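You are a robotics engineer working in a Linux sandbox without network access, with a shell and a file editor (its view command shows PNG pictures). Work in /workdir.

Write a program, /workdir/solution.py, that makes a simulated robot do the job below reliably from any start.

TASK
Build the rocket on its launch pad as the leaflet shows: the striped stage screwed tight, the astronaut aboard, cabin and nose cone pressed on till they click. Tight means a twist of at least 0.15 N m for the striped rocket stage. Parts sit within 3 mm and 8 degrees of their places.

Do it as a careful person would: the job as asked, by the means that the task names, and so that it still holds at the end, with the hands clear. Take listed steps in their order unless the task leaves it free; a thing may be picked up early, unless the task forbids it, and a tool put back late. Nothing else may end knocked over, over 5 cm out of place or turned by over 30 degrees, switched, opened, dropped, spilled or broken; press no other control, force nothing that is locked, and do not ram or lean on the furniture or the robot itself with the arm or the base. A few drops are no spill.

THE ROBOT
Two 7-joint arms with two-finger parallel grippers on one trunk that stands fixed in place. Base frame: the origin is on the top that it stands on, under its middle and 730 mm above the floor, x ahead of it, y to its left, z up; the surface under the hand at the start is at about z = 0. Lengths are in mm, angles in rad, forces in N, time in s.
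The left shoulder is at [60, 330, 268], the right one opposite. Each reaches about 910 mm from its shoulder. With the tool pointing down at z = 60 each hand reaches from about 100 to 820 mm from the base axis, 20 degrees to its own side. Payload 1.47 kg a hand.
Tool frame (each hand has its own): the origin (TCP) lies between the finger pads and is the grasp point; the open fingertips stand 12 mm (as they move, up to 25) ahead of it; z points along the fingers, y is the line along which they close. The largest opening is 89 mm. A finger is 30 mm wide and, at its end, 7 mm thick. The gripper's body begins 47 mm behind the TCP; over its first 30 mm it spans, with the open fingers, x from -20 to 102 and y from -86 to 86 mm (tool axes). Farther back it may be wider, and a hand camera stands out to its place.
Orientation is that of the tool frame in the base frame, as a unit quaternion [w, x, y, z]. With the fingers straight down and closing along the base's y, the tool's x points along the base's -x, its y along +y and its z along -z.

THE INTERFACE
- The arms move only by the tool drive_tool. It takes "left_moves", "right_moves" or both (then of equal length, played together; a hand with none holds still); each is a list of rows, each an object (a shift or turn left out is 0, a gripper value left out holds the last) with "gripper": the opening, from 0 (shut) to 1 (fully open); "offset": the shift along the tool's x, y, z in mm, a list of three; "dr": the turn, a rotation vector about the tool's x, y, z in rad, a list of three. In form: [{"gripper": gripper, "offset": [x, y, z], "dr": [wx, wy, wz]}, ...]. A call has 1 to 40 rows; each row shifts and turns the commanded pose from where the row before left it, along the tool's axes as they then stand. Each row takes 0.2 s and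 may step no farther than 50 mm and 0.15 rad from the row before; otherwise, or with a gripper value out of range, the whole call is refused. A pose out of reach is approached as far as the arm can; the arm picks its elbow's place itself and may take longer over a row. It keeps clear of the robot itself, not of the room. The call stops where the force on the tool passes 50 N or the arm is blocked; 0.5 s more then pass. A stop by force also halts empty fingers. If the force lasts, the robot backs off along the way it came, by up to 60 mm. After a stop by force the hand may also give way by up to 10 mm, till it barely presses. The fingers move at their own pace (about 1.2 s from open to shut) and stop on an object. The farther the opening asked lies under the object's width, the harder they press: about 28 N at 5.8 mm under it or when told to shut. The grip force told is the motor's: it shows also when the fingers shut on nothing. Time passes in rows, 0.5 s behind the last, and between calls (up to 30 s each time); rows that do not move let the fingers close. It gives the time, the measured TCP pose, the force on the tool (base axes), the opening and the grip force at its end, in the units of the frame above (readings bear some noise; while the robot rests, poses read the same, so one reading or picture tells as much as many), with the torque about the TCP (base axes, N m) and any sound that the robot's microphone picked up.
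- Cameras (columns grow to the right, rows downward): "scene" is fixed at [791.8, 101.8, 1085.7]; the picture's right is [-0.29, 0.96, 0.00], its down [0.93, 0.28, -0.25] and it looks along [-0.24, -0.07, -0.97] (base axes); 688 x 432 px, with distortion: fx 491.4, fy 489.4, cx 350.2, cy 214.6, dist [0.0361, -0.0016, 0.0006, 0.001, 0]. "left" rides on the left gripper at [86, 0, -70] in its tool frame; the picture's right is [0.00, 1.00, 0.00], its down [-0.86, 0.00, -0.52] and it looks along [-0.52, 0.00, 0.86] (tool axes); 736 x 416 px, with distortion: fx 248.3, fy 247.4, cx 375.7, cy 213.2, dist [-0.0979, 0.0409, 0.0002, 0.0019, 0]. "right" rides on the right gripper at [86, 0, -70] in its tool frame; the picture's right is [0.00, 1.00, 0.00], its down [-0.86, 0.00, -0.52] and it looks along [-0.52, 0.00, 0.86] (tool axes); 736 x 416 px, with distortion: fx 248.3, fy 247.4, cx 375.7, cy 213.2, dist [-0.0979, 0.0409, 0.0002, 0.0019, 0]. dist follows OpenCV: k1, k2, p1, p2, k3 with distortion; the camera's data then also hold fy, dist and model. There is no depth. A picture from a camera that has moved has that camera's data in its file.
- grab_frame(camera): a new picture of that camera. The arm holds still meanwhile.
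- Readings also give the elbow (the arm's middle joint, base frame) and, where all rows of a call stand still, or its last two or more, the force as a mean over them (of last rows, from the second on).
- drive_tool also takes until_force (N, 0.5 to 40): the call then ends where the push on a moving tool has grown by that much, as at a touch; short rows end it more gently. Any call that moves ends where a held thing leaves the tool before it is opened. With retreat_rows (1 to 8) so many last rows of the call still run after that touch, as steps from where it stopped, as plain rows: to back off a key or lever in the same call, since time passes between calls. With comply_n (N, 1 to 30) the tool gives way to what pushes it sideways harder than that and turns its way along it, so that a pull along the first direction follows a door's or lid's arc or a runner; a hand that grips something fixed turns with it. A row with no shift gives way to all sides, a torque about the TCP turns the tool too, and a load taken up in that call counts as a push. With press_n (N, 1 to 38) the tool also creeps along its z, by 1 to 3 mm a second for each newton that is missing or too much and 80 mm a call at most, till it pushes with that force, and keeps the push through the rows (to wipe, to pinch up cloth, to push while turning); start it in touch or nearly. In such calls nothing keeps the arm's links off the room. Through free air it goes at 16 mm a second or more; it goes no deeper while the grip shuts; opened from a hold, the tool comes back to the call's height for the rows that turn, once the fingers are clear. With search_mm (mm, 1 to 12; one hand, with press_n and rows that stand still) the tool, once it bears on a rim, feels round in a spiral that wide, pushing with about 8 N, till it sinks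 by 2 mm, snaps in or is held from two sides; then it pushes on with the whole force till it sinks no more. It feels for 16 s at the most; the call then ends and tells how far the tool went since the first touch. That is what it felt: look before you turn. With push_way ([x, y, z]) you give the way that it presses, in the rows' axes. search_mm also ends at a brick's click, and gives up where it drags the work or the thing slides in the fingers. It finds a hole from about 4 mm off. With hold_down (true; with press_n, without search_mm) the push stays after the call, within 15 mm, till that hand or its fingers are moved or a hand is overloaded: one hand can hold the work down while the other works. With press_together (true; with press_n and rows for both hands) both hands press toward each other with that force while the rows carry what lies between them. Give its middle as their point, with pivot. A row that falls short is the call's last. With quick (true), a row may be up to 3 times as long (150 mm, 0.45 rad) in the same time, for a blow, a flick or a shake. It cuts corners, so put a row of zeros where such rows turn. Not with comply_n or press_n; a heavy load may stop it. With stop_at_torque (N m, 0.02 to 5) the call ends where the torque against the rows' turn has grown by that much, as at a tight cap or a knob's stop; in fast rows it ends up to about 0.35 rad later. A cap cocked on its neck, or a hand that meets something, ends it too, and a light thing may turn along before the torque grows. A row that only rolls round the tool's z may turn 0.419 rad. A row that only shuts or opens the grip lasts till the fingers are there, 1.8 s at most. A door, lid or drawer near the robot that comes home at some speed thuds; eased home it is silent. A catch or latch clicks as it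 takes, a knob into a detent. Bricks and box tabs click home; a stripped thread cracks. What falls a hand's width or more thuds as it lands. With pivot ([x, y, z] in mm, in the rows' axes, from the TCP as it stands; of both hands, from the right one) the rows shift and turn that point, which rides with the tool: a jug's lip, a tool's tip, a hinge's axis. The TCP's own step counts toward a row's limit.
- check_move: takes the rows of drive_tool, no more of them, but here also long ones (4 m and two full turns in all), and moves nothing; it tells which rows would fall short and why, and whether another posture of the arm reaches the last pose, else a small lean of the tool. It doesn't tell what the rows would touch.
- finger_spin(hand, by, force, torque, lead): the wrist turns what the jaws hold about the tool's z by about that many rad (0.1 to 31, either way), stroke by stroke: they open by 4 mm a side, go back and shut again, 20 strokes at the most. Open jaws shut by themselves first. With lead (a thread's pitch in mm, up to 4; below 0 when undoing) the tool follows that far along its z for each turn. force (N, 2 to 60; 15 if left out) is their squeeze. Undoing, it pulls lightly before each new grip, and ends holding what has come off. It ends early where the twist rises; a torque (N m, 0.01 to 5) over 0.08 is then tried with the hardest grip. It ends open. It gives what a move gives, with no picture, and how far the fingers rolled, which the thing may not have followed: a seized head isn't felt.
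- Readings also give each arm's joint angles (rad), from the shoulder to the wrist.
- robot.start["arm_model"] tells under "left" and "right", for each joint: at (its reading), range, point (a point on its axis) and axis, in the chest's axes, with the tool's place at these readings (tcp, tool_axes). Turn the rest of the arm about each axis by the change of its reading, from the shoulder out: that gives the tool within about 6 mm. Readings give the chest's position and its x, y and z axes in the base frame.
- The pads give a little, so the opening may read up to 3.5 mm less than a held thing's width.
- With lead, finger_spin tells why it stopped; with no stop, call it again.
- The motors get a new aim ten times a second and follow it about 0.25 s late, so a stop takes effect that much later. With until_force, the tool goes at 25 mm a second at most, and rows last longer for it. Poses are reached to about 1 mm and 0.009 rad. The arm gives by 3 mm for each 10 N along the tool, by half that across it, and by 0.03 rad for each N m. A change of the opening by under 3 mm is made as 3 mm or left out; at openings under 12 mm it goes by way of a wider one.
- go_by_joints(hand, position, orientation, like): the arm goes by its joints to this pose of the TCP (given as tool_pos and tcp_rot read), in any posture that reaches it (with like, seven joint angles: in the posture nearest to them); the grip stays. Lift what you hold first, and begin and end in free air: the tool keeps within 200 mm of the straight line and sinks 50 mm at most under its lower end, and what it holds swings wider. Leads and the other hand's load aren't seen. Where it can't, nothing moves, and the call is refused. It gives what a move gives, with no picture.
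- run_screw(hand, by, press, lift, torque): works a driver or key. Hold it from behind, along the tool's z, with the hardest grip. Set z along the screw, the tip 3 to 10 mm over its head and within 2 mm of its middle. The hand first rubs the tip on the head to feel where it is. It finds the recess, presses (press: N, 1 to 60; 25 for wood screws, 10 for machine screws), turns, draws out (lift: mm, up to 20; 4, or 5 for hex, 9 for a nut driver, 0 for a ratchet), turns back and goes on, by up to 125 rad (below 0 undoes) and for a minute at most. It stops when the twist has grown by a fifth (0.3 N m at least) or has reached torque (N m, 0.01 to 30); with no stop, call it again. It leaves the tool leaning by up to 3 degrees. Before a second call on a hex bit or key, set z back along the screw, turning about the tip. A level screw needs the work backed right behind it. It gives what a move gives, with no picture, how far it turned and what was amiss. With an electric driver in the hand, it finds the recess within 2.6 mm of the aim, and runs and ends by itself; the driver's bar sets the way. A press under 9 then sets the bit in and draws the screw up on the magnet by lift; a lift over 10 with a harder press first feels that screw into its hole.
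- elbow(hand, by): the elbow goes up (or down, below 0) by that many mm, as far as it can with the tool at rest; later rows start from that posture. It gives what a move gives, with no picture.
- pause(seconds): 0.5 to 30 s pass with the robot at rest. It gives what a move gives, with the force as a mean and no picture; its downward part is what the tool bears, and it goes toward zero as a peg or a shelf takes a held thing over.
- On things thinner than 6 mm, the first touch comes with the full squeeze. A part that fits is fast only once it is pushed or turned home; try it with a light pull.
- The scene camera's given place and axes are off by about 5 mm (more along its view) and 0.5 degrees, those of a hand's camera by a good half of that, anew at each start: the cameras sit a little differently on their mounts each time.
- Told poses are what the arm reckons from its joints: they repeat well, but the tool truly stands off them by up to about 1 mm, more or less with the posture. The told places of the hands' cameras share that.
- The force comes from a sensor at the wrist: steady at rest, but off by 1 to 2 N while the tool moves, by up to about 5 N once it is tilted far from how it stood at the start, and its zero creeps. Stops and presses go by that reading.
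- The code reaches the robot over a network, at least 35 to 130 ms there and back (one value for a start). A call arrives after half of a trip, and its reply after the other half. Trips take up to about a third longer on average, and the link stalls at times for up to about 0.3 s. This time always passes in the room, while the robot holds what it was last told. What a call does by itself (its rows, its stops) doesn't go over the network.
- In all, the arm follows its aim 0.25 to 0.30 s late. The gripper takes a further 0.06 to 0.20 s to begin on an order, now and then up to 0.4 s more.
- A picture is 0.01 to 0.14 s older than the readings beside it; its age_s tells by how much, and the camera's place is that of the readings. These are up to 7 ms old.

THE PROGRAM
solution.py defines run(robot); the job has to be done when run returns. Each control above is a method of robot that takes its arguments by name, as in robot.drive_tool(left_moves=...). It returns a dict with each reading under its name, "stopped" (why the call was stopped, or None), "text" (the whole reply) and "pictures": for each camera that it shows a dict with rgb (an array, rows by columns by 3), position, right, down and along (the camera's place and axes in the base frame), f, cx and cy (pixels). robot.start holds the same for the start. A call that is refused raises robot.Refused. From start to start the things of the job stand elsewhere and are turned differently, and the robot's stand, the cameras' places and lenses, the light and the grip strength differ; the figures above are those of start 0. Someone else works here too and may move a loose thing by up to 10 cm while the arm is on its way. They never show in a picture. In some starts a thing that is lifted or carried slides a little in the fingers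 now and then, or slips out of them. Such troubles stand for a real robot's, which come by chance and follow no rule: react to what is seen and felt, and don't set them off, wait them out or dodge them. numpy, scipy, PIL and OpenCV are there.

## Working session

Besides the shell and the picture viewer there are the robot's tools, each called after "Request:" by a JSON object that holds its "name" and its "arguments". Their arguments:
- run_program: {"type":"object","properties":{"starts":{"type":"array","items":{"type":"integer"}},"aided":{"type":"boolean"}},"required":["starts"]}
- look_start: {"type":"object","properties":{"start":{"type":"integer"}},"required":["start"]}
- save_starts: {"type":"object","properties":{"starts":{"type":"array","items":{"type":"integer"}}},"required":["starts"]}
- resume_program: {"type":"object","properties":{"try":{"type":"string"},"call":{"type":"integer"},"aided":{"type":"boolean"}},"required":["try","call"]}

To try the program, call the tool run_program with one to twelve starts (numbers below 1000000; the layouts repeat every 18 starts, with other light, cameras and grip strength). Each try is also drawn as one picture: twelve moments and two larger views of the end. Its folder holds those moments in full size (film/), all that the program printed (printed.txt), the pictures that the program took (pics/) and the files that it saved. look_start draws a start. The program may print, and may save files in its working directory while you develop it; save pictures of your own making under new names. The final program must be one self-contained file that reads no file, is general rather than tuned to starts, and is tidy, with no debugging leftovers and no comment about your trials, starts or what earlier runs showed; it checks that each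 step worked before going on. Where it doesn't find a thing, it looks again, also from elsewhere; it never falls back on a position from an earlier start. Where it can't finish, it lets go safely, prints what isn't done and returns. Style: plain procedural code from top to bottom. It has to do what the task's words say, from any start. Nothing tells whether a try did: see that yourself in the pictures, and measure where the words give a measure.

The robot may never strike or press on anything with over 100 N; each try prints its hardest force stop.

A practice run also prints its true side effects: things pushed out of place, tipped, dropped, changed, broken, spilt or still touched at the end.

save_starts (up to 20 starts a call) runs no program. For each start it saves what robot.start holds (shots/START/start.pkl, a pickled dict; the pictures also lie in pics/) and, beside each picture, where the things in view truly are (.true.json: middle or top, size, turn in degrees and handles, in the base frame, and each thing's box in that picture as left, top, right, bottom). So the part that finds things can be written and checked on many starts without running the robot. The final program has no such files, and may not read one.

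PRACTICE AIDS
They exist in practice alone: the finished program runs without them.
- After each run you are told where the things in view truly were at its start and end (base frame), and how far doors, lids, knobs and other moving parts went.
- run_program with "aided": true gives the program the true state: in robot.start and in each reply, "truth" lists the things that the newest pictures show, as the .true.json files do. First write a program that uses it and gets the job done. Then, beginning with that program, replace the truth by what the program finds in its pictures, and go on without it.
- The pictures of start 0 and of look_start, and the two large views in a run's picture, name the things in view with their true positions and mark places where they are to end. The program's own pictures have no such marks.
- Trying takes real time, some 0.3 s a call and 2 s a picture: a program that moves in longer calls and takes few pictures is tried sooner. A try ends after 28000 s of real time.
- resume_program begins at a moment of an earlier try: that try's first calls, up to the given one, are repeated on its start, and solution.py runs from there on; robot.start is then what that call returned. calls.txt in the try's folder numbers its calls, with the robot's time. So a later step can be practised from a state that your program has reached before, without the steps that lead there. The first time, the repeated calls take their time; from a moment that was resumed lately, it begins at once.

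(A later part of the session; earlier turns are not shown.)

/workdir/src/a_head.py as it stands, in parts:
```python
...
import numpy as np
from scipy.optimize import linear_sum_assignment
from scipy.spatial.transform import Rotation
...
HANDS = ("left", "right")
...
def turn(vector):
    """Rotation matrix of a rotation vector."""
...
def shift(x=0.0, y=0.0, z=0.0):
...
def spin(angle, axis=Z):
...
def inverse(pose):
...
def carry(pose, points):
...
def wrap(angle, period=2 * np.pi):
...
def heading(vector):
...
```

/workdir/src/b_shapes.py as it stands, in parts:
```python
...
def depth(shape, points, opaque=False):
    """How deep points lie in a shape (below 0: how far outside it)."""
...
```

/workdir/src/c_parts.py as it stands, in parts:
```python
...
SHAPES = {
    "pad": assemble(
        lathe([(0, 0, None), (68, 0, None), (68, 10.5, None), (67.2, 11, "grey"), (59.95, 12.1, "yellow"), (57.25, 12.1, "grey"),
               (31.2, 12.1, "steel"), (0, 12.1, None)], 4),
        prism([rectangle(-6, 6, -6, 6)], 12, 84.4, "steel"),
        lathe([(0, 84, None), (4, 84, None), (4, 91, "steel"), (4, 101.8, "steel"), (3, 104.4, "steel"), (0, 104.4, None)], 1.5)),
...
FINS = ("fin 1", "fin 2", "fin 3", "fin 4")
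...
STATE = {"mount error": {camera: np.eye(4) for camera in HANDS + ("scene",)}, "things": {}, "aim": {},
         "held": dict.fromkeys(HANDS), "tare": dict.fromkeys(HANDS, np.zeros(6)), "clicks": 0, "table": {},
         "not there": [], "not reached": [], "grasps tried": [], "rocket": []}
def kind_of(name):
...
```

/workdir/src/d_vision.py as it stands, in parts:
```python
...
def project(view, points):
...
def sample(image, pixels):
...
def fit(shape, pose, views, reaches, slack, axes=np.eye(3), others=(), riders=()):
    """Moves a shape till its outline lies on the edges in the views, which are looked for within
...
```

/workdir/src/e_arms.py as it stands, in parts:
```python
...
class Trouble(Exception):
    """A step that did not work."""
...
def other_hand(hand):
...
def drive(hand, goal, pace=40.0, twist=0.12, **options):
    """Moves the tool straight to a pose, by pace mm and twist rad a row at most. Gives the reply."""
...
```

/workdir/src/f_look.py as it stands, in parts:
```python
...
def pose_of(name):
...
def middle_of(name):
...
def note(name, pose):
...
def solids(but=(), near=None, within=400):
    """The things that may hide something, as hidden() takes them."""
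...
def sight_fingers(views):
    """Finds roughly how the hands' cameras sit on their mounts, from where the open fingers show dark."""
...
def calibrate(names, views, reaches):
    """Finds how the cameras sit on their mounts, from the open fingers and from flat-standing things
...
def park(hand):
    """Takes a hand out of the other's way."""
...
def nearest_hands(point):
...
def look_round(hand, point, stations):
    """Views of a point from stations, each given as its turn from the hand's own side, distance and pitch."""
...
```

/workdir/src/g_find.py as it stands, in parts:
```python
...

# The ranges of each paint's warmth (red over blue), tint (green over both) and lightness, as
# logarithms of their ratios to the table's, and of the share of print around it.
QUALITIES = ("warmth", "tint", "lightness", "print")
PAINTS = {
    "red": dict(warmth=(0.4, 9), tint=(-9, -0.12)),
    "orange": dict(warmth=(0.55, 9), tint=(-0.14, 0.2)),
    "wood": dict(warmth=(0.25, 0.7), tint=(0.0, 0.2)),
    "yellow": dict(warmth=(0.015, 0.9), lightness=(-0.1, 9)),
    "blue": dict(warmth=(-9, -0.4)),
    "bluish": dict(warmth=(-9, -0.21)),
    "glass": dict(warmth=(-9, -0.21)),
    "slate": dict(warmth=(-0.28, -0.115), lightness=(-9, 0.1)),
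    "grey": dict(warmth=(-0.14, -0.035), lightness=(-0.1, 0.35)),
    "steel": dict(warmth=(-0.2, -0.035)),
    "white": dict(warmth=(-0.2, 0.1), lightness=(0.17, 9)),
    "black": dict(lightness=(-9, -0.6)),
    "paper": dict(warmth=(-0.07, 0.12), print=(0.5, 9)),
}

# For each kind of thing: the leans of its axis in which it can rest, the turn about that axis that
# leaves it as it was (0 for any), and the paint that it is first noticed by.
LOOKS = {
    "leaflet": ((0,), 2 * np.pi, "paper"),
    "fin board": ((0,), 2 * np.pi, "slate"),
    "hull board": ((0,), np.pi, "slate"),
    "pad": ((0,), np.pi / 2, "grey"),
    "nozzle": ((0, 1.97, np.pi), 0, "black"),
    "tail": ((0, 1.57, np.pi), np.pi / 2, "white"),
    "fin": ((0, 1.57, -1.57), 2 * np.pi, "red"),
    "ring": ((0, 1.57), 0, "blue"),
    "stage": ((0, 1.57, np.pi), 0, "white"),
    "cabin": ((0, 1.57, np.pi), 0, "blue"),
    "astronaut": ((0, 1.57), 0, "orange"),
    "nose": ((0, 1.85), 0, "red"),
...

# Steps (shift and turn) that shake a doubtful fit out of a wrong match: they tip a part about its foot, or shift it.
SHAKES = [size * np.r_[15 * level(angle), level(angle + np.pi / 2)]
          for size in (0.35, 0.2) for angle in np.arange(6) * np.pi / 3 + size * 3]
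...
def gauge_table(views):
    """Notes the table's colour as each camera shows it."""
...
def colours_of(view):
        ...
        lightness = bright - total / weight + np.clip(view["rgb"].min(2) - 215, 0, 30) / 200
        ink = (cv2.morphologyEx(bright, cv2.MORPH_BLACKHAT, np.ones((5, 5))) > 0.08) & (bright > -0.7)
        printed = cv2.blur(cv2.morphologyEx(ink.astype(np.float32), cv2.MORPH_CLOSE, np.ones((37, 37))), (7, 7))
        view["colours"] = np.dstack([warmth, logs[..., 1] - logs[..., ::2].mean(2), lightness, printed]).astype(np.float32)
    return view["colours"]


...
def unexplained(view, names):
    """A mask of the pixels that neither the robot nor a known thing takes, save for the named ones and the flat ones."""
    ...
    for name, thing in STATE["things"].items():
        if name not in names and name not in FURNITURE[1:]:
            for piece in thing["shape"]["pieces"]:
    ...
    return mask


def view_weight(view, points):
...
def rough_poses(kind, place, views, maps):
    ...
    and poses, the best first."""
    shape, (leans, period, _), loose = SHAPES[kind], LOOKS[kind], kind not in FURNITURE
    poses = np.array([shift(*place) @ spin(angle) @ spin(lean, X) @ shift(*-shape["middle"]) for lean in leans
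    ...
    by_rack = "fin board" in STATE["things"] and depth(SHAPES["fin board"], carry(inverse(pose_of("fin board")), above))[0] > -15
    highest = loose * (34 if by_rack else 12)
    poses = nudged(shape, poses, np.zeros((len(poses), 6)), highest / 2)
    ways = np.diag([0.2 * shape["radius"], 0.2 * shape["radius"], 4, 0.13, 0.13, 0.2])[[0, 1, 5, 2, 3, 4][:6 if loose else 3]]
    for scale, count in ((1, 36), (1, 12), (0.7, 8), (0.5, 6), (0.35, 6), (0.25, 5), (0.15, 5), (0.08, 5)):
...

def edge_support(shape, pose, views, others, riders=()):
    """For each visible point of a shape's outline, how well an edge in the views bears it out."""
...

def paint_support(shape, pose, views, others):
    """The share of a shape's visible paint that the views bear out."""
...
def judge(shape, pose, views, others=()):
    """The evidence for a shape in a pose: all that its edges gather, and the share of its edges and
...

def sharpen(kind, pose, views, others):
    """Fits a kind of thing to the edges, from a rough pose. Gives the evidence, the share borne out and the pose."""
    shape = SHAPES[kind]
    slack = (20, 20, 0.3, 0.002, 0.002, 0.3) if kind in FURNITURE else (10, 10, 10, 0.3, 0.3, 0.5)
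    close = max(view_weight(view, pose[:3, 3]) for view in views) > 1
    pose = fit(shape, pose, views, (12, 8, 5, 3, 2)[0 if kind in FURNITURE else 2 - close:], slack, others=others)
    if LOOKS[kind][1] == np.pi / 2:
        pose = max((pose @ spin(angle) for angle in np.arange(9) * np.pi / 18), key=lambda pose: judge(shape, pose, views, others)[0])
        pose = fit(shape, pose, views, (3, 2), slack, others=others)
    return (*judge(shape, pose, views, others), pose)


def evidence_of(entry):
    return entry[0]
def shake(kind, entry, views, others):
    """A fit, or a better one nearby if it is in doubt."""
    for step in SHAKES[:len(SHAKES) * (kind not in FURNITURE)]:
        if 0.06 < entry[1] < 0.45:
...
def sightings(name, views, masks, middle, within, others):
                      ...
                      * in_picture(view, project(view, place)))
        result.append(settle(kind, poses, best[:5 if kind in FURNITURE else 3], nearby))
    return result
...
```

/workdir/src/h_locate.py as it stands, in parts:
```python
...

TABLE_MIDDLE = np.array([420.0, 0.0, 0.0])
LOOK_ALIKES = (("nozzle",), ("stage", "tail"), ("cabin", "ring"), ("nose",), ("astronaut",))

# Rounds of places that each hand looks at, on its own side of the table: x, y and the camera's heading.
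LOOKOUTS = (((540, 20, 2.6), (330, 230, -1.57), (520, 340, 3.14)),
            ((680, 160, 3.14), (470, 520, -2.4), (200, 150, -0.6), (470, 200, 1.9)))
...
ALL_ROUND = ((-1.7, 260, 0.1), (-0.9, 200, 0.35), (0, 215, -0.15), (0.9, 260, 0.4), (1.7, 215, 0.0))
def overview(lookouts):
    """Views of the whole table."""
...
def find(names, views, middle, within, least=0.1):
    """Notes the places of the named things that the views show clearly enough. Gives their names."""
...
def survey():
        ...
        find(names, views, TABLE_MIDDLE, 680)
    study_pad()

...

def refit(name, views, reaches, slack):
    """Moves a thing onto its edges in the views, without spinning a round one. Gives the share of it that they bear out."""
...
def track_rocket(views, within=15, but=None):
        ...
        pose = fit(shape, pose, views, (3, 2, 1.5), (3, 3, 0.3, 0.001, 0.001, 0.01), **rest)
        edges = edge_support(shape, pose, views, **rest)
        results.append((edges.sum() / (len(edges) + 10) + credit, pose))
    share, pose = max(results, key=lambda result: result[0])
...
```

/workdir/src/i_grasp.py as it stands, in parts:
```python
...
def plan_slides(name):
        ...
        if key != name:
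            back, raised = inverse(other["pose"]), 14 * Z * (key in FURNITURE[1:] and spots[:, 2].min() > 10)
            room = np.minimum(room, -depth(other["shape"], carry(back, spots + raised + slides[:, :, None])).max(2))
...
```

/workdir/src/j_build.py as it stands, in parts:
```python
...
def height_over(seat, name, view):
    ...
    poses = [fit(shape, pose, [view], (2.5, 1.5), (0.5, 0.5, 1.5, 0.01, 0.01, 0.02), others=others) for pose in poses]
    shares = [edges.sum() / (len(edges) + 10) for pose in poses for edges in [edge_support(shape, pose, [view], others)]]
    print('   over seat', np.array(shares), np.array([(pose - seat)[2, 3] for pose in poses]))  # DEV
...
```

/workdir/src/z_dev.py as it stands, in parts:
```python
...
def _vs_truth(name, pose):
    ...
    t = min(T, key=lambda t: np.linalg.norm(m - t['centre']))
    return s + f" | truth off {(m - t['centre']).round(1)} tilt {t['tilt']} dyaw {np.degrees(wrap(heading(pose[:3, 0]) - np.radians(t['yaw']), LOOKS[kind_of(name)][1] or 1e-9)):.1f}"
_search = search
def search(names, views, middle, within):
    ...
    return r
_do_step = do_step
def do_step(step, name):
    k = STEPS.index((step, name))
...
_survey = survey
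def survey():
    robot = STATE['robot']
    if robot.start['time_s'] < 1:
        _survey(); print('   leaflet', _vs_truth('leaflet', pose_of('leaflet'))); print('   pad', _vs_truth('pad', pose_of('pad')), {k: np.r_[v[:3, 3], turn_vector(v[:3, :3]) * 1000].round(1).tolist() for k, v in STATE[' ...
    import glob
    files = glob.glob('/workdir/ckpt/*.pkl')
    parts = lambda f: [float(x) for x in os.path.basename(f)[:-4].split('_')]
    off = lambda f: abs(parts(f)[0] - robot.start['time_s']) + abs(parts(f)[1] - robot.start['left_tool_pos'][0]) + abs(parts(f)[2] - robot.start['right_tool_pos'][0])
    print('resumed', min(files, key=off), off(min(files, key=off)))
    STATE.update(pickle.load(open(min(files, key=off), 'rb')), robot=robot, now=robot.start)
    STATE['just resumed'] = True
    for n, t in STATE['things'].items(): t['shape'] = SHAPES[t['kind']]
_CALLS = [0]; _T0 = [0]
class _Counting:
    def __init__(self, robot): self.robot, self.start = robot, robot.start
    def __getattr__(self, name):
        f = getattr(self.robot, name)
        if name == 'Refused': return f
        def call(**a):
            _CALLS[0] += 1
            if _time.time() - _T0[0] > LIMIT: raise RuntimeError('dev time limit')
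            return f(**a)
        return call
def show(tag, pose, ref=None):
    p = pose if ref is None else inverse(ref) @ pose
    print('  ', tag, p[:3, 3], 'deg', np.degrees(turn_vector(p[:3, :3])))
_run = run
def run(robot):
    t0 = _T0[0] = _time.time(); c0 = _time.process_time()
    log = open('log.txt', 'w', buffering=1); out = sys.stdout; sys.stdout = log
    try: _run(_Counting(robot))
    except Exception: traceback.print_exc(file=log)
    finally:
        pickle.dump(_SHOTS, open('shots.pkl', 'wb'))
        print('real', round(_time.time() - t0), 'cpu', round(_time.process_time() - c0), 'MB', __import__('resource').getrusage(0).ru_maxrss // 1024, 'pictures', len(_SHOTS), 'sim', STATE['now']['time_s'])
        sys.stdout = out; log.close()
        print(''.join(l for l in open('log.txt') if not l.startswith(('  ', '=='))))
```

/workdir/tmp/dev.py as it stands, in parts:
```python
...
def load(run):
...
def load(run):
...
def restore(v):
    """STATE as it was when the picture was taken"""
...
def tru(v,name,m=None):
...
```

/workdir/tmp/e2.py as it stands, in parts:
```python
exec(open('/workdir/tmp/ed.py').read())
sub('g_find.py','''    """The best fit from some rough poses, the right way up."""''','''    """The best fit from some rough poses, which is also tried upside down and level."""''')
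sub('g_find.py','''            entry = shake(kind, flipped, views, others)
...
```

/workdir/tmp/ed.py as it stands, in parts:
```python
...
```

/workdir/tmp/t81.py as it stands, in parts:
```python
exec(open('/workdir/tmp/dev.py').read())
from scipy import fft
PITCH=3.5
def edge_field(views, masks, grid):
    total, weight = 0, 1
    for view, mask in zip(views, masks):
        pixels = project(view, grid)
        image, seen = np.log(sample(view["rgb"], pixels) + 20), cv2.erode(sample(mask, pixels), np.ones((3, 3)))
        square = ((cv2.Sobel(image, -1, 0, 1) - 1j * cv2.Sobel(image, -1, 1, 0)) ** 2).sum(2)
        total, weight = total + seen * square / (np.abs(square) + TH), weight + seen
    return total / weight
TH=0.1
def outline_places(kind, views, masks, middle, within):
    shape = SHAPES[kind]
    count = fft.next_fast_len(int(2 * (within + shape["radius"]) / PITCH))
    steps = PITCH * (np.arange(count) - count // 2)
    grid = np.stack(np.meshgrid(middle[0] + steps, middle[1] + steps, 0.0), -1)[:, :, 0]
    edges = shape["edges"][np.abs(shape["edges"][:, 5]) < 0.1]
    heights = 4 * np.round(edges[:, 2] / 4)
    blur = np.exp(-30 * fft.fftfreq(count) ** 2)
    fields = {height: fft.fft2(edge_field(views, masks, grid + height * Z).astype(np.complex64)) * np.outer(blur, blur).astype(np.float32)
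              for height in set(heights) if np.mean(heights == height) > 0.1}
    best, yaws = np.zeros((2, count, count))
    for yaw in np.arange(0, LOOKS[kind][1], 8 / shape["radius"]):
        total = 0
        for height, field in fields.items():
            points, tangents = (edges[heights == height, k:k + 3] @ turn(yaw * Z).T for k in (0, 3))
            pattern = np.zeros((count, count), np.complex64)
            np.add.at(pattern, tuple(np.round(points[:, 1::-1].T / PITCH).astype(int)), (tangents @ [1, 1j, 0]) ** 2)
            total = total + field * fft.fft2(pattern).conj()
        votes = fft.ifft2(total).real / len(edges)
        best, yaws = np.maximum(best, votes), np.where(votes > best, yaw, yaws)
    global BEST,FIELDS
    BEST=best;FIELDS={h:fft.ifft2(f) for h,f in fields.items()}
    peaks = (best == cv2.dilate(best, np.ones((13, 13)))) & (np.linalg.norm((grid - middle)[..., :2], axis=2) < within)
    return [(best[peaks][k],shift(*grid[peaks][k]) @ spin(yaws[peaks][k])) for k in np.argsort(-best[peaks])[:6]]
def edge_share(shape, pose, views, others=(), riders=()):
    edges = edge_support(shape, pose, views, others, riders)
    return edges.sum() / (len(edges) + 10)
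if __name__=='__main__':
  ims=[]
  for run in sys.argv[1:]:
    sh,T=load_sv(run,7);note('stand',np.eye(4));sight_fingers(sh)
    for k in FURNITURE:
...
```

```bash
cd /workdir; export OMP_NUM_THREADS=1; grep -n "FURNITURE\|LOOKS\[" src/*.py | cut -c1-170; python3 - <<'E'
exec(open('/workdir/tmp/ed.py').read())
sub('a_head.py','from scipy.optimize','from scipy import fft\nfrom scipy.optimize')
between_marks('g_find.py',"# The ranges of each paint's",'# Steps (shift and turn) that shake','''# The ranges of each paint's warmth (red over blue), tint (green over both) and lightness, as
# logarithms of their ratios to the table's.
QUALITIES = ("warmth", "tint", "lightness")
PAINTS = {
    "red": dict(warmth=(0.4, 9), tint=(-9, -0.12)),
    "orange": dict(warmth=(0.55, 9), tint=(-0.14, 0.2)),
    "blue": dict(warmth=(-9, -0.4)),
    "bluish": dict(warmth=(-9, -0.21)),
    "glass": dict(warmth=(-9, -0.21)),
    "slate": dict(warmth=(-0.28, -0.115)),
    "white": dict(warmth=(-0.2, 0.1), lightness=(0.17, 9)),
    "black": dict(lightness=(-9, -0.6)),
}

# For each kind of part: the leans of its axis in which it can rest, the turn about that axis that
# leaves it as it was (0 for any), and the paint that it is first noticed by.
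LOOKS = {
    "nozzle": ((0, 1.97, np.pi), 0, "black"),
    "tail": ((0, 1.57, np.pi), np.pi / 2, "white"),
    "fin": ((0, 1.57, -1.57), 2 * np.pi, "red"),
    "ring": ((0, 1.57), 0, "blue"),
    "stage": ((0, 1.57, np.pi), 0, "white"),
    "cabin": ((0, 1.57, np.pi), 0, "blue"),
    "astronaut": ((0, 1.57), 0, "orange"),
    "nose": ((0, 1.85), 0, "red"),
}

# What stands flat on the table and is found by its outline alone, with the turn that leaves that outline as it was.
FURNITURE = {"fin board": 2 * np.pi, "hull board": np.pi, "pad": 0.1, "leaflet": 2 * np.pi}
FLAT = ("fin board", "hull board", "pad")
GRID_PITCH = 3.5

''')
sub('g_find.py','''        ink = (cv2.morphologyEx(bright, cv2.MORPH_BLACKHAT, np.ones((5, 5))) > 0.08) & (bright > -0.7)
        printed = cv2.blur(cv2.morphologyEx(ink.astype(np.float32), cv2.MORPH_CLOSE, np.ones((37, 37))), (7, 7))
''','')
sub('g_find.py','lightness, printed])','lightness])')
sub('g_find.py','name not in FURNITURE[1:]:','name not in FLAT:')
sub('i_grasp.py','key in FURNITURE[1:] and','key in FLAT and')
sub('g_find.py','shape, (leans, period, _), loose = SHAPES[kind], LOOKS[kind], kind not in FURNITURE','shape, (leans, period, _) = SHAPES[kind], LOOKS[kind]')
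sub('g_find.py','highest = loose * (34 if by_rack else 12)','highest = 34 if by_rack else 12')
sub('g_find.py','0.13, 0.13, 0.2])[[0, 1, 5, 2, 3, 4][:6 if loose else 3]]','0.13, 0.13, 0.2])')
sub('g_find.py','''def paint_support(''','''def edge_share(shape, pose, views, others, riders=()):
    """The share of a shape's visible outline that the views bear out."""
    edges = edge_support(shape, pose, views, others, riders)
    return edges.sum() / (len(edges) + 10)


def square_up(shape, pose, views, others, slack):
    """Turns a round shape with a square part about its axis, till that part lies on its edges too."""
    pose = max((pose @ spin(angle) for angle in np.arange(9) * np.pi / 18),
               key=lambda pose: (edge_support(shape, pose, views, others) - 0.2).sum())
    return fit(shape, pose, views, (3, 2), slack, others=others)


def paint_support(''')
between_marks('g_find.py','def sharpen(','def evidence_of','''def sharpen(kind, pose, views, others):
    """Fits a kind of part to the edges, from a rough pose. Gives the evidence, the share borne out and the pose."""
    shape, slack = SHAPES[kind], (10, 10, 10, 0.3, 0.3, 0.5)
    close = max(view_weight(view, pose[:3, 3]) for view in views) > 1
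    pose = fit(shape, pose, views, (8, 5, 3, 2) if close else (5, 3, 2), slack, others=others)
    if kind == "tail":
        pose = square_up(shape, pose, views, others, slack)
    return (*judge(shape, pose, views, others), pose)


''')
sub('g_find.py','SHAKES[:len(SHAKES) * (kind not in FURNITURE)]','SHAKES')
sub('g_find.py','best[:5 if kind in FURNITURE else 3]','best[:3]')
open('/workdir/src/g_find.py','a').write('''

def edge_field(views, masks, grid):
    """The edges that the views agree on in a level grid, as complex numbers: their clearness, at twice their direction."""
    total, weight = 0, 1
    for view, mask in zip(views, masks):
        pixels = project(view, grid)
        image, seen = np.log(sample(view["rgb"], pixels) + 20), cv2.erode(sample(mask, pixels), np.ones((3, 3)))
        square = ((cv2.Sobel(image, -1, 0, 1) - 1j * cv2.Sobel(image, -1, 1, 0)) ** 2).sum(2)
        total, weight = total + seen * square / (np.abs(square) + 0.1), weight + seen
    return (cv2.GaussianBlur((total / weight).real, (0, 0), 1.2) + 1j * cv2.GaussianBlur((total / weight).imag, (0, 0), 1.2))


def outline_places(name, views, middle, within):
    """The free places on the table, as poses, where the level edges of a piece of furniture are borne out best."""
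    shape, masks = SHAPES[name], [unexplained(view, [name]) for view in views]
    count = fft.next_fast_len(int(2 * (within + shape["radius"]) / GRID_PITCH))
    steps = GRID_PITCH * (np.arange(count) - count // 2)
    grid = np.stack(np.meshgrid(middle[0] + steps, middle[1] + steps, 0.0), -1)[:, :, 0]
    edges = shape["edges"][np.abs(shape["edges"][:, 5]) < 0.1]
    heights = np.round(edges[:, 2] / 12)
    layers = [edges[heights == height] for height in np.unique(heights) if np.mean(heights == height) > 0.05]
    fields = [fft.fft2(edge_field(views, masks, grid + layer[:, 2].mean() * Z)) for layer in layers]
    best, yaws = np.zeros((2, count, count))
    for yaw in np.arange(0, FURNITURE[name], 8 / shape["radius"]):
        patterns = np.zeros((len(layers), count, count), np.complex64)
        for pattern, layer in zip(patterns, layers):
            points, tangents = (layer[:, k:k + 3] @ turn(yaw * Z).T for k in (0, 3))
            np.add.at(pattern, tuple(np.round(points[:, 1::-1].T / GRID_PITCH).astype(int)), (tangents @ [1, 1j, 0]) ** 2)
        votes = fft.ifft2(sum(field * fft.fft2(pattern).conj() for field, pattern in zip(fields, patterns))).real
        best, yaws = np.maximum(best, votes), np.where(votes > best, yaw, yaws)
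    peaks = (best == cv2.dilate(best, np.ones((13, 13)))) & (np.linalg.norm((grid - middle)[..., :2], axis=2) < within)
    for other in (other for other in ("stand", *FURNITURE) if other != name and other in STATE["things"]):
        peaks[peaks] = depth(SHAPES[other], carry(inverse(pose_of(other)), grid[peaks] + 6 * Z)) < -0.7 * shape["corners"].max(0)[:2].min()
    return [shift(*grid[peaks][k]) @ spin(yaws[peaks][k]) for k in np.argsort(-best[peaks])[:12]]


def find_furniture(name, views, middle, within):
    """Notes the place of a piece of furniture if the views show it clearly enough. Tells whether they do."""
    shape, others, slack = SHAPES[name], solids([name]), (20, 20, 0.3, 0.002, 0.002, 0.3)
    poses = [fit(shape, pose, views, (8, 5, 3, 2), slack, others=others) for pose in outline_places(name, views, middle, within)]
    pose = max(poses, key=lambda pose: (edge_support(shape, pose, views, others) - 0.13).sum(), default=None)
    if 'DEBUG' in globals(): DEBUG.append(sorted([(round((e - 0.13).sum()), round(e.sum() / (len(e) + 10), 2), p) for p in poses for e in [edge_support(shape, p, views, others)]], key=lambda x: -x[0]))  # DEV
    if pose is None or edge_share(shape, pose, views, others) < 0.2:
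        return False
    note(name, square_up(shape, pose, views, others, slack) if name == "pad" else pose)
    return True
''')
E
cat > tmp/t85.py <<'E'
exec(open('/workdir/tmp/dev.py').read())
DEBUG=[]
for run in sys.argv[1:]:
    sh,T=load_sv(run,7);note('stand',np.eye(4));sight_fingers(sh);line=[];t0=time.time()
    for k in FURNITURE:
        if k=='leaflet': calibrate([n for n in FLAT if n in STATE['things']],sh,(8,5,3,2,1.5))
        ok=find_furniture(k,sh,TABLE_MIDDLE,680);c=DEBUG[-1];t=T[k];p=c[0][2]
        d=np.linalg.norm((p[:3,3]-t['centre'])[:2]);dy=np.degrees(wrap(heading(p[:3,0])-np.radians(t['yaw']),FURNITURE[k]))*(k!='pad')
        nx=next(x for x in c+[(0,0,shift(9e9))] if np.linalg.norm((x[2]-p)[:3,3])>25)
        line.append(f"{k[:4]} {c[0][0]}/{c[0][1]:.2f} d{d:.0f},{dy:.0f} nx {nx[0]}/{nx[1]:.2f}"+('!!' if not ok or d>15 or abs(dy)>5 else ''))
    print(run,' | '.join(line),f'{time.time()-t0:.0f}s',flush=True)
E
cat > tmp/both.sh <<'E'
cd /workdir; export OMP_NUM_THREADS=1; R=$(ls tmp/sv | sed 's/.pkl//' | grep -E "${2:-.}"); python3 $1 $(echo "$R" | awk 'NR%2') > tmp/o1.txt 2>&1 & python3 $1 $(echo "$R" | awk 'NR%2==0') > tmp/o2.txt 2>&1; wait; sort -s -k1,1 tmp/o1.txt tmp/o2.txt
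E
bash tmp/both.sh tmp/t85.py '^0(16|17|18|23|32|38|39)'
```

```text
src/g_find.py:40:FURNITURE = ("leaflet", "fin board", "hull board", "pad")
src/g_find.py:115:        if name not in names and name not in FURNITURE[1:]:
src/g_find.py:149:    return SHAPES[kind]["spots"][SHAPES[kind]["paints"] == LOOKS[kind][2], 2].mean()
src/g_find.py:154:    shape, paint = SHAPES[kind], LOOKS[kind][2]
src/g_find.py:182:    shape, (leans, period, _), loose = SHAPES[kind], LOOKS[kind], kind not in FURNITURE
src/g_find.py:236:    slack = (20, 20, 0.3, 0.002, 0.002, 0.3) if kind in FURNITURE else (10, 10, 10, 0.3, 0.3, 0.5)
src/g_find.py:238:    pose = fit(shape, pose, views, (12, 8, 5, 3, 2)[0 if kind in FURNITURE else 2 - close:], slack, others=others)
src/g_find.py:239:    if LOOKS[kind][1] == np.pi / 2:
src/g_find.py:251:    for step in SHAKES[:len(SHAKES) * (kind not in FURNITURE)]:
src/g_find.py:261:    if np.pi in LOOKS[kind][0]:
src/g_find.py:292:        result.append(settle(kind, poses, best[:5 if kind in FURNITURE else 3], nearby))
src/h_locate.py:45:        found = [name for names in (FURNITURE[:1], FURNITURE[1:3], FURNITURE[3:]) for name in find(names, views, TABLE_MIDDLE, 680)]
src/h_locate.py:46:        if len(found) == len(FURNITURE):
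src/h_locate.py:50:    boards = [name for name in FURNITURE[1:3] if name in STATE["things"]]
src/h_locate.py:93:    if not LOOKS[thing["kind"]][1]:
src/i_grasp.py:251:            back, raised = inverse(other["pose"]), 14 * Z * (key in FURNITURE[1:] and spots[:, 2].min() > 10)
src/z_dev.py:51:    return s + f" | truth off {(m - t['centre']).round(1)} tilt {t['tilt']} dyaw {np.degrees(wrap(heading(pose[:3, 0]) - np.radians(t['yaw']), LOOKS[kind_
016_start18 fin  722/0.50 d0,0 nx 310/0.28 | hull 393/0.46 d1,-0 nx 180/0.30 | pad 858/0.39 d1,-0 nx 66/0.16 | leaf 558/0.48 d6,-2 nx 228/0.27 21s
016_start19 fin  653/0.43 d2,-0 nx 260/0.28 | hull 325/0.42 d1,0 nx 159/0.32 | pad 603/0.33 d3,-0 nx 94/0.22 | leaf 499/0.44 d13,3 nx 199/0.26 22s
016_start20 fin  851/0.55 d1,0 nx 372/0.34 | hull 445/0.53 d1,-0 nx 165/0.32 | pad 1073/0.46 d0,-0 nx 83/0.16 | leaf 631/0.50 d24,-6 nx 290/0.30!! 22s
016_start21 fin  864/0.53 d1,-0 nx 417/0.34 | hull 486/0.56 d1,0 nx 272/0.39 | pad 1046/0.46 d1,0 nx 143/0.22 | leaf 611/0.46 d2,-1 nx 267/0.27 20s
016_start22 fin  643/0.43 d2,0 nx 231/0.26 | hull 282/0.38 d1,-0 nx 142/0.27 | pad 712/0.35 d1,-0 nx 61/0.17 | leaf 476/0.43 d5,2 nx 207/0.26 21s
016_start23 fin  670/0.46 d1,-0 nx 282/0.29 | hull 332/0.42 d3,-0 nx 134/0.26 | pad 918/0.41 d1,0 nx 81/0.17 | leaf 349/0.33 d15,6 nx 197/0.24!! 22s
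016_start24 fin  774/0.53 d2,-0 nx 371/0.34 | hull 420/0.51 d1,1 nx 164/0.28 | pad 989/0.44 d2,-0 nx 98/0.18 | leaf 620/0.47 d15,4 nx 249/0.27!! 19s
016_start25 fin  592/0.43 d2,0 nx 255/0.29 | hull 299/0.42 d1,0 nx 145/0.28 | pad 759/0.37 d1,0 nx 78/0.20 | leaf 520/0.42 d0,0 nx 183/0.23 19s
016_start26 fin  558/0.40 d2,0 nx 253/0.27 | hull 313/0.41 d1,-0 nx 98/0.21 | pad 881/0.40 d2,0 nx 85/0.20 | leaf 586/0.49 d1,0 nx 128/0.20 20s
017_start27 fin  442/0.36 d3,-0 nx 305/0.29 | hull 344/0.42 d3,0 nx 130/0.25 | pad 575/0.31 d2,0 nx 33/0.14 | leaf 366/0.33 d2,1 nx -14/0.12 19s
017_start28 fin  753/0.47 d1,-0 nx 334/0.32 | hull 410/0.48 d2,0 nx 127/0.25 | pad 985/0.44 d1,0 nx 95/0.19 | leaf 586/0.47 d0,0 nx 257/0.28 20s
017_start29 fin  567/0.40 d2,0 nx 201/0.22 | hull 260/0.36 d3,-0 nx 133/0.28 | pad 732/0.36 d2,-0 nx 166/0.23 | leaf 531/0.43 d1,-0 nx 259/0.28 20s
017_start30 fin  717/0.51 d2,-0 nx 300/0.30 | hull 373/0.45 d1,1 nx 130/0.26 | pad 943/0.42 d1,0 nx 56/0.19 | leaf 554/0.46 d1,-0 nx 225/0.26 22s
017_start31 fin  710/0.46 d1,-1 nx 278/0.28 | hull 340/0.42 d3,-0 nx 166/0.32 | pad 938/0.42 d1,0 nx 116/0.20 | leaf 449/0.39 d3,1 nx 205/0.25 21s
017_start32 fin  560/0.40 d3,0 nx 234/0.27 | hull 300/0.42 d3,0 nx 117/0.24 | pad 719/0.39 d2,0 nx 110/0.17 | leaf 609/0.47 d18,3 nx 53/0.17!! 21s
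017_start33 fin  587/0.46 d1,-0 nx 410/0.34 | hull 466/0.50 d2,-1 nx 153/0.26 | pad 824/0.39 d1,-0 nx 31/0.14 | leaf 491/0.43 d5,-1 nx 201/0.25 20s
017_start34 fin  519/0.39 d4,0 nx 279/0.27 | hull 344/0.42 d3,-0 nx 105/0.22 | pad 723/0.35 d3,-0 nx 48/0.15 | leaf 449/0.41 d1,0 nx 199/0.25 20s
017_start35 fin  746/0.50 d1,0 nx 382/0.35 | hull 435/0.52 d1,-0 nx 78/0.20 | pad 923/0.42 d2,-0 nx 112/0.18 | leaf 593/0.48 d0,0 nx 279/0.29 21s
018_start19 fin  652/0.43 d2,-0 nx 284/0.29 | hull 347/0.44 d1,0 nx 160/0.32 | pad 638/0.35 d3,-0 nx 81/0.18 | leaf 489/0.43 d0,-0 nx 228/0.28 22s
018_start21 fin  884/0.54 d0,-0 nx 437/0.35 | hull 509/0.56 d1,0 nx 271/0.39 | pad 1075/0.46 d1,-0 nx 151/0.22 | leaf 603/0.46 d2,-1 nx 273/0.28 22s
023_start42 fin  667/0.48 d2,-0 nx 400/0.34 | hull 299/0.40 d1,0 nx 149/0.26 | pad 690/0.35 d1,0 nx 81/0.20 | leaf 550/0.44 d1,-0 nx 27/0.14 22s
023_start44 fin  588/0.42 d2,-0 nx 256/0.28 | hull 318/0.42 d1,-0 nx 101/0.21 | pad 740/0.35 d2,-0 nx 70/0.20 | leaf 452/0.43 d2,-0 nx 186/0.24 22s
023_start45 fin  536/0.40 d1,0 nx 304/0.29 | hull 363/0.44 d2,1 nx 107/0.21 | pad 743/0.36 d3,-0 nx 59/0.16 | leaf 528/0.43 d1,0 nx 227/0.25 20s
023_start47 fin  786/0.49 d3,0 nx 273/0.25 | hull 338/0.43 d4,0 nx 113/0.25 | pad 848/0.39 d3,0 nx 64/0.18 | leaf 573/0.46 d1,-0 nx 253/0.28 23s
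032_start36 fin  710/0.51 d1,1 nx 408/0.33 | hull 492/0.56 d2,0 nx 182/0.30 | pad 1036/0.44 d1,-0 nx 86/0.17 | leaf 499/0.47 d1,-0 nx 215/0.28 21s
032_start38 fin  678/0.46 d0,0 nx 317/0.31 | hull 374/0.47 d0,-0 nx 69/0.18 | pad 889/0.40 d1,-0 nx 98/0.18 | leaf 331/0.34 d4,-1 nx 100/0.20 21s
032_start40 fin  781/0.50 d2,0 nx 314/0.31 | hull 381/0.47 d0,-0 nx 140/0.27 | pad 875/0.40 d1,0 nx 97/0.22 | leaf 529/0.45 d1,0 nx 208/0.26 21s
032_start41 fin  449/0.35 d5,0 nx 245/0.27 | hull 291/0.39 d5,-0 nx 127/0.25 | pad 797/0.37 d2,0 nx 65/0.16 | leaf 475/0.43 d1,-0 nx 227/0.27 21s
032_start43 fin  688/0.47 d2,0 nx 336/0.34 | hull 403/0.54 d1,-0 nx 178/0.32 | pad 822/0.38 d2,-0 nx 114/0.20 | leaf 540/0.43 d2,0 nx 9/0.15 21s
032_start46 fin  611/0.40 d1,-0 nx 275/0.28 | hull 353/0.44 d0,-0 nx 160/0.31 | pad 648/0.33 d1,0 nx 79/0.19 | leaf 565/0.47 d0,0 nx 234/0.27 21s
038_start209 fin  550/0.39 d1,1 nx 213/0.25 | hull 285/0.40 d2,0 nx 88/0.20 | pad 651/0.33 d2,0 nx 55/0.17 | leaf 497/0.43 d3,-0 nx 271/0.29 23s
038_start210 fin  662/0.47 d2,-0 nx 315/0.31 | hull 380/0.46 d2,1 nx 34/0.16 | pad 736/0.35 d1,-0 nx 26/0.14 | leaf 325/0.31 d6,-2 nx 71/0.17 23s
038_start247 fin  840/0.51 d3,-0 nx 351/0.33 | hull 394/0.48 d2,0 nx 186/0.31 | pad 1147/0.49 d1,-0 nx 93/0.20 | leaf 639/0.52 d1,0 nx 268/0.30 21s
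038_start274 fin  669/0.45 d2,0 nx 268/0.28 | hull 338/0.43 d1,-1 nx 80/0.21 | pad 831/0.38 d2,-0 nx 77/0.18 | leaf 533/0.44 d0,0 nx 254/0.28 22s
039_start103 fin  768/0.48 d1,-1 nx 377/0.34 | hull 427/0.50 d1,-0 nx 196/0.32 | pad 866/0.40 d1,-0 nx 85/0.20 | leaf 562/0.47 d1,-0 nx 293/0.31 21s
039_start229 fin  802/0.49 d1,-0 nx 290/0.29 | hull 346/0.44 d2,0 nx 111/0.24 | pad 934/0.42 d1,0 nx 122/0.21 | leaf 541/0.46 d1,1 nx 270/0.28 20s
039_start232 fin  552/0.41 d1,0 nx 161/0.21 | hull 248/0.34 d1,-0 nx 142/0.30 | pad 617/0.32 d1,-0 nx 73/0.17 | leaf 297/0.32 d6,0 nx 34/0.15 22s
039_start250 fin  546/0.41 d3,0 nx 320/0.29 | hull 397/0.46 d1,-0 nx 150/0.30 | pad 741/0.35 d1,0 nx 43/0.15 | leaf 456/0.43 d2,0 nx 167/0.24 21s
039_start266 fin  574/0.41 d5,1 nx 289/0.31 | hull 318/0.43 d2,0 nx 77/0.21 | pad 553/0.32 d2,-0 nx 28/0.14 | leaf 307/0.30 d1,0 nx 74/0.25 22s
039_start271 fin  720/0.45 d1,-0 nx 276/0.29 | hull 327/0.44 d2,0 nx 91/0.23 | pad 656/0.36 d1,0 nx 83/0.18 | leaf 501/0.45 d1,0 nx 224/0.28 22s
```

```bash
cd /workdir; export OMP_NUM_THREADS=1; python3 - <<'E'
exec(open('/workdir/tmp/ed.py').read())
sub('g_find.py','def find_furniture(name, views, middle, within):','def find_furniture(name, views, middle=TABLE_MIDDLE, within=680, least=0.25):')
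sub('g_find.py','others) < 0.2:\n        return False','others) < least:\n        return False')
sub('h_locate.py','TABLE_MIDDLE = np.array([420.0, 0.0, 0.0])\n','')
sub('g_find.py','GRID_PITCH = 3.5\n','TABLE_MIDDLE = np.array([420.0, 0.0, 0.0])\nGRID_PITCH = 3.5\n')
between_marks('h_locate.py','def survey():','def refit(','''def survey():
    """Finds the boards, the pad, the leaflet and the parts, and how the cameras sit on their mounts."""
    for hand in HANDS:
        drive(hand, shift(z=max(0, 350 - STATE["aim"][hand][2, 3])) @ STATE["aim"][hand])
    note("stand", np.eye(4))
    views = []
    for lookouts, least in zip(LOOKOUTS, (0.27, 0.2)):
        views += overview(lookouts)
        sight_fingers(views)
        flat = [name for name in FLAT if find_furniture(name, views, least=least)]
        calibrate(flat, views, (8, 5, 3, 2, 1.5))
        if find_furniture("leaflet", views, least=least) and len(flat) == len(FLAT):
            break
    if "pad" not in flat:
        raise Trouble("the launch pad is not to be seen")
    for board in flat[:-1]:
        hand = nearest_hands(middle_of(board))[0]
        views += look_round(hand, middle_of(board), [(0, 380, 0.25)])
        park(hand)
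    calibrate(flat, views, (3, 2, 1.5))
    gauge_table(views)
    if "fin board" in flat:
        for k, name in enumerate(FINS):
            note(name, pose_of("fin board") @ shift(-84.6, 50 * k - 65, 13))
    for names in LOOK_ALIKES:
        find(names, views, TABLE_MIDDLE, 680)
    study_pad()


def study_pad():
    """Measures the pad, and with it the cameras, from close by and all round."""
    for _ in range(3):
        middle, views = middle_of("pad"), []
        for hand in HANDS:
            park(other_hand(hand))
            views += look_round(hand, middle - 12 * Z, ALL_ROUND)
        found = views and find_furniture("pad", views, middle, 140)
        print('   pad shares', np.round([edge_share(SHAPES["pad"], pose_of("pad"), [view], solids(["pad"])) for view in views], 2))  # DEV
        if found and min(edge_share(SHAPES["pad"], pose_of("pad"), [view], solids(["pad"])) for view in views) > 0.22:
            calibrate(["pad"], views, (5, 3, 2, 2, 1.5, 1.5))
            return
        find_furniture("pad", overview(LOOKOUTS[0]))
    raise Trouble("the launch pad could not be measured")


''')
sub('h_locate.py','''        edges = edge_support(shape, pose, views, **rest)
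        results.append((edges.sum() / (len(edges) + 10) + credit, pose))''','''        results.append((edge_share(shape, pose, views, **rest) + credit, pose))''')
sub('j_build.py','shares = [edges.sum() / (len(edges) + 10) for pose in poses for edges in [edge_support(shape, pose, [view], others)]]','shares = [edge_share(shape, pose, [view], others) for pose in poses]')
sub('z_dev.py',"LOOKS[kind_of(name)][1] or 1e-9","(np.pi / 2 if name == 'pad' else FURNITURE[name] if name in FURNITURE else LOOKS[kind_of(name)][1]) or 1e-9")
sub('z_dev.py',"_do_step = do_step\n","""_find_furniture = find_furniture
def find_furniture(name, views, *a, **k):
    r = _find_furniture(name, views, *a, **k)
    print('   furniture', name, len(views), f'{edge_share(SHAPES[name], pose_of(name), views, solids([name])):.2f} {_vs_truth(name, pose_of(name))}' if r else 'none')
    return r
_do_step = do_step
""")
E
grep -n "judge(\|LOOKS\[" src/[h-m]*.py | cut -c1-160
cat > tmp/t86.py <<'E'
exec(open('/workdir/tmp/dev.py').read())
for run in sys.argv[1:]:
    sh,T=load_sv(run);DEBUG=[]
    k=[i for i,v in enumerate(sh) if v['tag'].startswith('study_pad')]
    k=[i for n,i in enumerate(k) if i==k[0]+n]
    if not k: continue
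    restore(sh[k[0]]);views=[sh[i] for i in k];t0=time.time()
    ok=find_furniture('pad',views,middle_of('pad'),140);c=DEBUG[-1];p=pose_of('pad')
    nx=next(x for x in c+[(0,0,shift(9e9))] if np.linalg.norm((x[2]-p)[:3,3])>25)
    sh1=np.round([edge_share(SHAPES["pad"], pose_of("pad"), [view], solids(["pad"])) for view in views], 2)
    calibrate(["pad"], views, (5, 3, 2, 2, 1.5, 1.5));p=pose_of('pad');t=tru(views[-1],'pad') or T['pad']
    print(run,ok,c[0][:2],nx[:2],sh1,(p[:3,3]-t['centre'])[:2],round(np.degrees(wrap(heading(p[:3,0])-np.radians(t['yaw']),np.pi/2)),1),f'{time.time()-t0:.0f}s',flush=True)
E
bash tmp/both.sh tmp/t86.py '^0(18|2|3)' | sed 's/np.float64//g'
```

```text
src/h_locate.py:83:    if not LOOKS[thing["kind"]][1]:
src/h_locate.py:86:    return judge(thing["shape"], thing["pose"], views, others)[1]
src/i_grasp.py:175:    share = judge(thing["shape"], thing["pose"], [view], solids([name], middle_of(name), 150))[1]
018_start19 True (1914, (0.53)) (-303, (0.06)) [0.37 0.43 0.53 0.52 0.42 0.6  0.63 0.61 0.57 0.56] [-0.03 -0.14] -0.1 10s
018_start21 True (2077, (0.57)) (-211, (0.08)) [0.56 0.61 0.6  0.55 0.55 0.56 0.6  0.56 0.51 0.47] [-0.88 -0.48] 0.1 9s
020_start22 True (1944, (0.54)) (-283, (0.06)) [0.49 0.58 0.53 0.5  0.49 0.56 0.59 0.56 0.49 0.52] [-0.18  0.33] 0.8 11s
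020_start23 True (2038, (0.56)) (-316, (0.05)) [0.49 0.45 0.6  0.6  0.51 0.63 0.64 0.57 0.46 0.58] [-0.22 -0.3 ] 0.4 9s
022_start24 True (2203, (0.6)) (-231, (0.08)) [0.6  0.63 0.64 0.56 0.62 0.61 0.6  0.52 0.53 0.56] [-0.79  0.05] 0.6 9s
022_start25 True (2009, (0.55)) (-357, (0.04)) [0.5  0.68 0.66 0.63 0.59 0.5  0.52 0.46 0.41 0.47] [-0.62 -0.01] 1.1 9s
023_start42 True (1883, (0.53)) (-275, (0.07)) [0.56 0.6  0.65 0.58 0.59 0.6  0.61 0.6  0.51 0.54] [ 0.43 -0.43] -0.7 9s
023_start44 True (1747, (0.5)) (-281, (0.07)) [0.43 0.4  0.46 0.41 0.41 0.53 0.58 0.54 0.56 0.58] [0.01 0.21] 0.1 9s
023_start45 True (1801, (0.51)) (-310, (0.06)) [0.47 0.58 0.58 0.49 0.53 0.55 0.54 0.52 0.46 0.52] [ 0.03 -0.42] 0.4 9s
023_start47 True (1805, (0.51)) (-262, (0.07)) [0.5  0.59 0.6  0.59 0.54 0.57 0.62 0.58 0.54 0.55] [-0.66 -0.07] -0.1 9s
024_start26 True (2038, (0.56)) (-270, (0.07)) [0.55 0.51 0.59 0.67 0.57 0.56 0.61 0.51 0.46 0.48] [-0.1   0.12] 0.5 9s
024_start27 True (1688, (0.49)) (-309, (0.06)) [0.41 0.45 0.49 0.47 0.46 0.54 0.55 0.58 0.52 0.52] [-0.44  0.42] -0.1 9s
024_start28 True (1837, (0.52)) (-276, (0.06)) [0.39 0.47 0.49 0.47 0.47 0.58 0.57 0.61 0.55 0.54] [0.23 0.19] -0.2 9s
024_start29 True (1620, (0.47)) (-267, (0.07)) [0.41 0.43 0.62 0.61 0.42 0.54 0.41 0.44 0.39 0.41] [-0.03  0.54] -0.3 9s
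025_start30 True (1370, (0.42)) (-187, (0.08)) [0.54 0.57 0.62 0.55 0.62 0.63 0.51 0.02 0.04 0.03] [56.8  44.59] -1.8 10s
025_start31 True (1853, (0.52)) (-325, (0.05)) [0.43 0.39 0.43 0.55 0.53 0.61 0.57 0.59 0.55 0.48] [-0.52 -0.57] 1.1 10s
025_start32 True (2263, (0.61)) (-295, (0.06)) [0.57 0.65 0.66 0.59 0.62 0.58 0.51 0.57 0.58 0.63] [-0.1  -0.44] 0.4 10s
025_start33 True (2110, (0.57)) (-280, (0.06)) [0.5  0.58 0.57 0.55 0.52 0.58 0.62 0.61 0.52 0.6 ] [ 0.15 -0.12] 0.8 10s
025_start34 True (1846, (0.53)) (-256, (0.07)) [0.49 0.6  0.52 0.48 0.52 0.44 0.51 0.59 0.52 0.5 ] [0.5  0.61] 0.5 8s
025_start35 True (2033, (0.56)) (-219, (0.08)) [0.55 0.62 0.48 0.52 0.52 0.54 0.6  0.56 0.52 0.56] [0.39 0.03] 0.4 8s
025_start37 True (1699, (0.49)) (-330, (0.05)) [0.4  0.5  0.57 0.49 0.26 0.51 0.54 0.54 0.51 0.5 ] [-0.34 -0.88] 0.2 9s
025_start65 True (2112, (0.58)) (-285, (0.07)) [0.48 0.54 0.56 0.54 0.53 0.61 0.64 0.62 0.56 0.59] [-0.58 -0.3 ] -0.8 9s
029_start36 True (2195, (0.59)) (-273, (0.07)) [0.55 0.59 0.64 0.65 0.61 0.57 0.56 0.56 0.52 0.58] [-0.02 -0.26] 0.4 10s
029_start38 True (2108, (0.58)) (-225, (0.07)) [0.58 0.65 0.61 0.56 0.55 0.58 0.57 0.53 0.51 0.53] [ 0.06 -0.74] 1.5 9s
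029_start39 True (2106, (0.57)) (-252, (0.07)) [0.45 0.63 0.59 0.55 0.54 0.51 0.61 0.63 0.55 0.6 ] [-0.2   0.43] -0.4 9s
029_start40 True (1939, (0.54)) (-227, (0.08)) [0.41 0.54 0.58 0.54 0.51 0.57 0.52 0.54 0.54 0.56] [-0.5  -0.17] 0.3 10s
029_start41 True (2149, (0.58)) (-274, (0.07)) [0.49 0.58 0.56 0.55 0.48 0.61 0.66 0.62 0.57 0.6 ] [-0.28 -0.14] 0.6 10s
032_start36 True (2093, (0.57)) (-279, (0.07)) [0.56 0.57 0.6  0.61 0.6  0.57 0.53 0.55 0.47 0.57] [ 0.08 -0.35] 0.3 10s
032_start38 True (2096, (0.57)) (-203, (0.08)) [0.58 0.59 0.63 0.55 0.57 0.57 0.53 0.53 0.52 0.57] [ 0.1  -0.76] 1.0 10s
032_start40 True (2021, (0.56)) (-222, (0.07)) [0.48 0.63 0.57 0.56 0.51 0.57 0.56 0.52 0.54 0.55] [-0.56 -0.12] 0.3 11s
032_start41 True (2123, (0.58)) (-274, (0.07)) [0.51 0.58 0.56 0.55 0.48 0.57 0.65 0.6  0.57 0.59] [-0.27 -0.29] 0.5 9s
032_start43 True (2107, (0.57)) (-316, (0.06)) [0.51 0.62 0.61 0.53 0.5  0.55 0.58 0.58 0.55 0.59] [-0.02  0.52] -0.0 10s
032_start46 True (2040, (0.56)) (-280, (0.06)) [0.49 0.53 0.51 0.53 0.56 0.6  0.63 0.55 0.53 0.56] [ 0.39 -0.3 ] -0.6 9s
038_start209 True (1861, (0.52)) (-299, (0.06)) [0.43 0.5  0.41 0.52 0.5  0.63 0.59 0.53 0.52 0.59] [-0.21  0.28] -0.5 9s
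038_start210 True (1901, (0.53)) (-295, (0.06)) [0.48 0.56 0.51 0.46 0.54 0.49 0.54 0.58 0.53 0.54] [0.12 0.8 ] -0.4 10s
038_start247 True (2326, (0.62)) (-258, (0.07)) [0.59 0.66 0.64 0.63 0.54 0.64 0.63 0.59 0.59 0.58] [-0.16 -0.3 ] 0.8 9s
038_start274 True (2038, (0.56)) (-229, (0.07)) [0.55 0.64 0.6  0.57 0.51 0.52 0.55 0.53 0.49 0.54] [-0.26  0.47] 0.9 11s
039_start103 True (2002, (0.55)) (-260, (0.07)) [0.51 0.6  0.56 0.53 0.52 0.58 0.53 0.56 0.49 0.56] [ 0.16 -0.31] 0.4 10s
039_start229 True (2048, (0.56)) (-282, (0.07)) [0.54 0.6  0.6  0.59 0.6  0.5  0.59 0.58 0.49 0.44] [-0.17  0.08] 0.1 10s
039_start232 True (1927, (0.54)) (-259, (0.07)) [0.49 0.66 0.59 0.57 0.58 0.53 0.5  0.52 0.45 0.44] [ 0.17 -0.75] 0.9 9s
039_start250 True (1845, (0.53)) (-232, (0.07)) [0.44 0.49 0.49 0.46 0.52 0.61 0.56 0.55 0.5  0.57] [-0.03 -0.11] 1.0 10s
039_start266 True (1324, (0.42)) (-383, (0.05)) [0.02 0.01 0.05 0.46 0.49 0.59 0.61 0.62 0.65 0.6 ] [-0.53 -0.28] -0.4 10s
039_start271 True (1464, (0.44)) (-254, (0.07)) [0.51 0.62 0.54 0.5  0.39 0.31 0.56 0.3  0.32 0.27] [ 0.29 -0.09] -1.3 11s
```

```bash
cd /workdir; export OMP_NUM_THREADS=1; sed -i 's/for view in views) > 0.22:/for view in views) > 0.15:/' src/h_locate.py; rm tmp/sv/029_start3[68].pkl tmp/sv/029_start4[01].pkl; mkdir -p tmp/svs; cat > tmp/t87.py <<'E'
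exec(open('/workdir/tmp/dev.py').read())
import os
def prepared(run):
    sh,T=load_sv(run);first=sh[:7];extra=[v for v in sh if v['tag']=='survey:'][:2];views=first+extra;f=f'/workdir/tmp/svs/{run}.pkl'
    if os.path.exists(f):
        P,STATE['mount error']=pickle.load(open(f,'rb'))
        for n,p in P.items(): note(n,p)
    else:
        note('stand',np.eye(4));sight_fingers(first);flat=[n for n in FLAT if find_furniture(n,first)];calibrate(flat,first,(8,5,3,2,1.5));find_furniture('leaflet',first);calibrate(flat,views,(3,2,1.5))
        for k, name in enumerate(FINS): note(name, pose_of("fin board") @ shift(-84.6, 50 * k - 65, 13))
        pickle.dump(({n:t['pose'] for n,t in STATE['things'].items()},STATE['mount error']),open(f,'wb'))
    gauge_table(views)
    return views,T,sh
if __name__=='__main__':
  for run in sys.argv[1:]:
    views,T,sh=prepared(run);line=[];t0=time.time();del sh
    for names in LOOK_ALIKES:
        found=search(names,views,TABLE_MIDDLE,680)
        for name in names:
            if name not in found: line.append(f'{name}: NONE!!');continue
            q,p=found[name];t=T.get(name)
            if q>.1: note(name,p)
            if t is None: line.append(f'{name[:4]} {q:.2f} ?');continue
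            d=np.linalg.norm((carry(p,SHAPES[name]['middle'])-t['centre'])[:2]);tilt=np.degrees(np.arccos(np.clip(p[2,2],-1,1)))-t['tilt']
            line.append(f"{name[:4]} {q:.2f} {d:.0f}/{tilt:.0f}"+('!!' if d>12 else '?' if abs(tilt)>20 else ''))
    print(run,' | '.join(line),f'{time.time()-t0:.0f}s',flush=True)
E
bash tmp/both.sh tmp/t87.py '^0(18|2|3)' > tmp/base87.txt; cat tmp/base87.txt
```

```text
Still running in the background as job /tmp/bash_jobs.1000/9f51f7e2cb47 (pid 30561).
```

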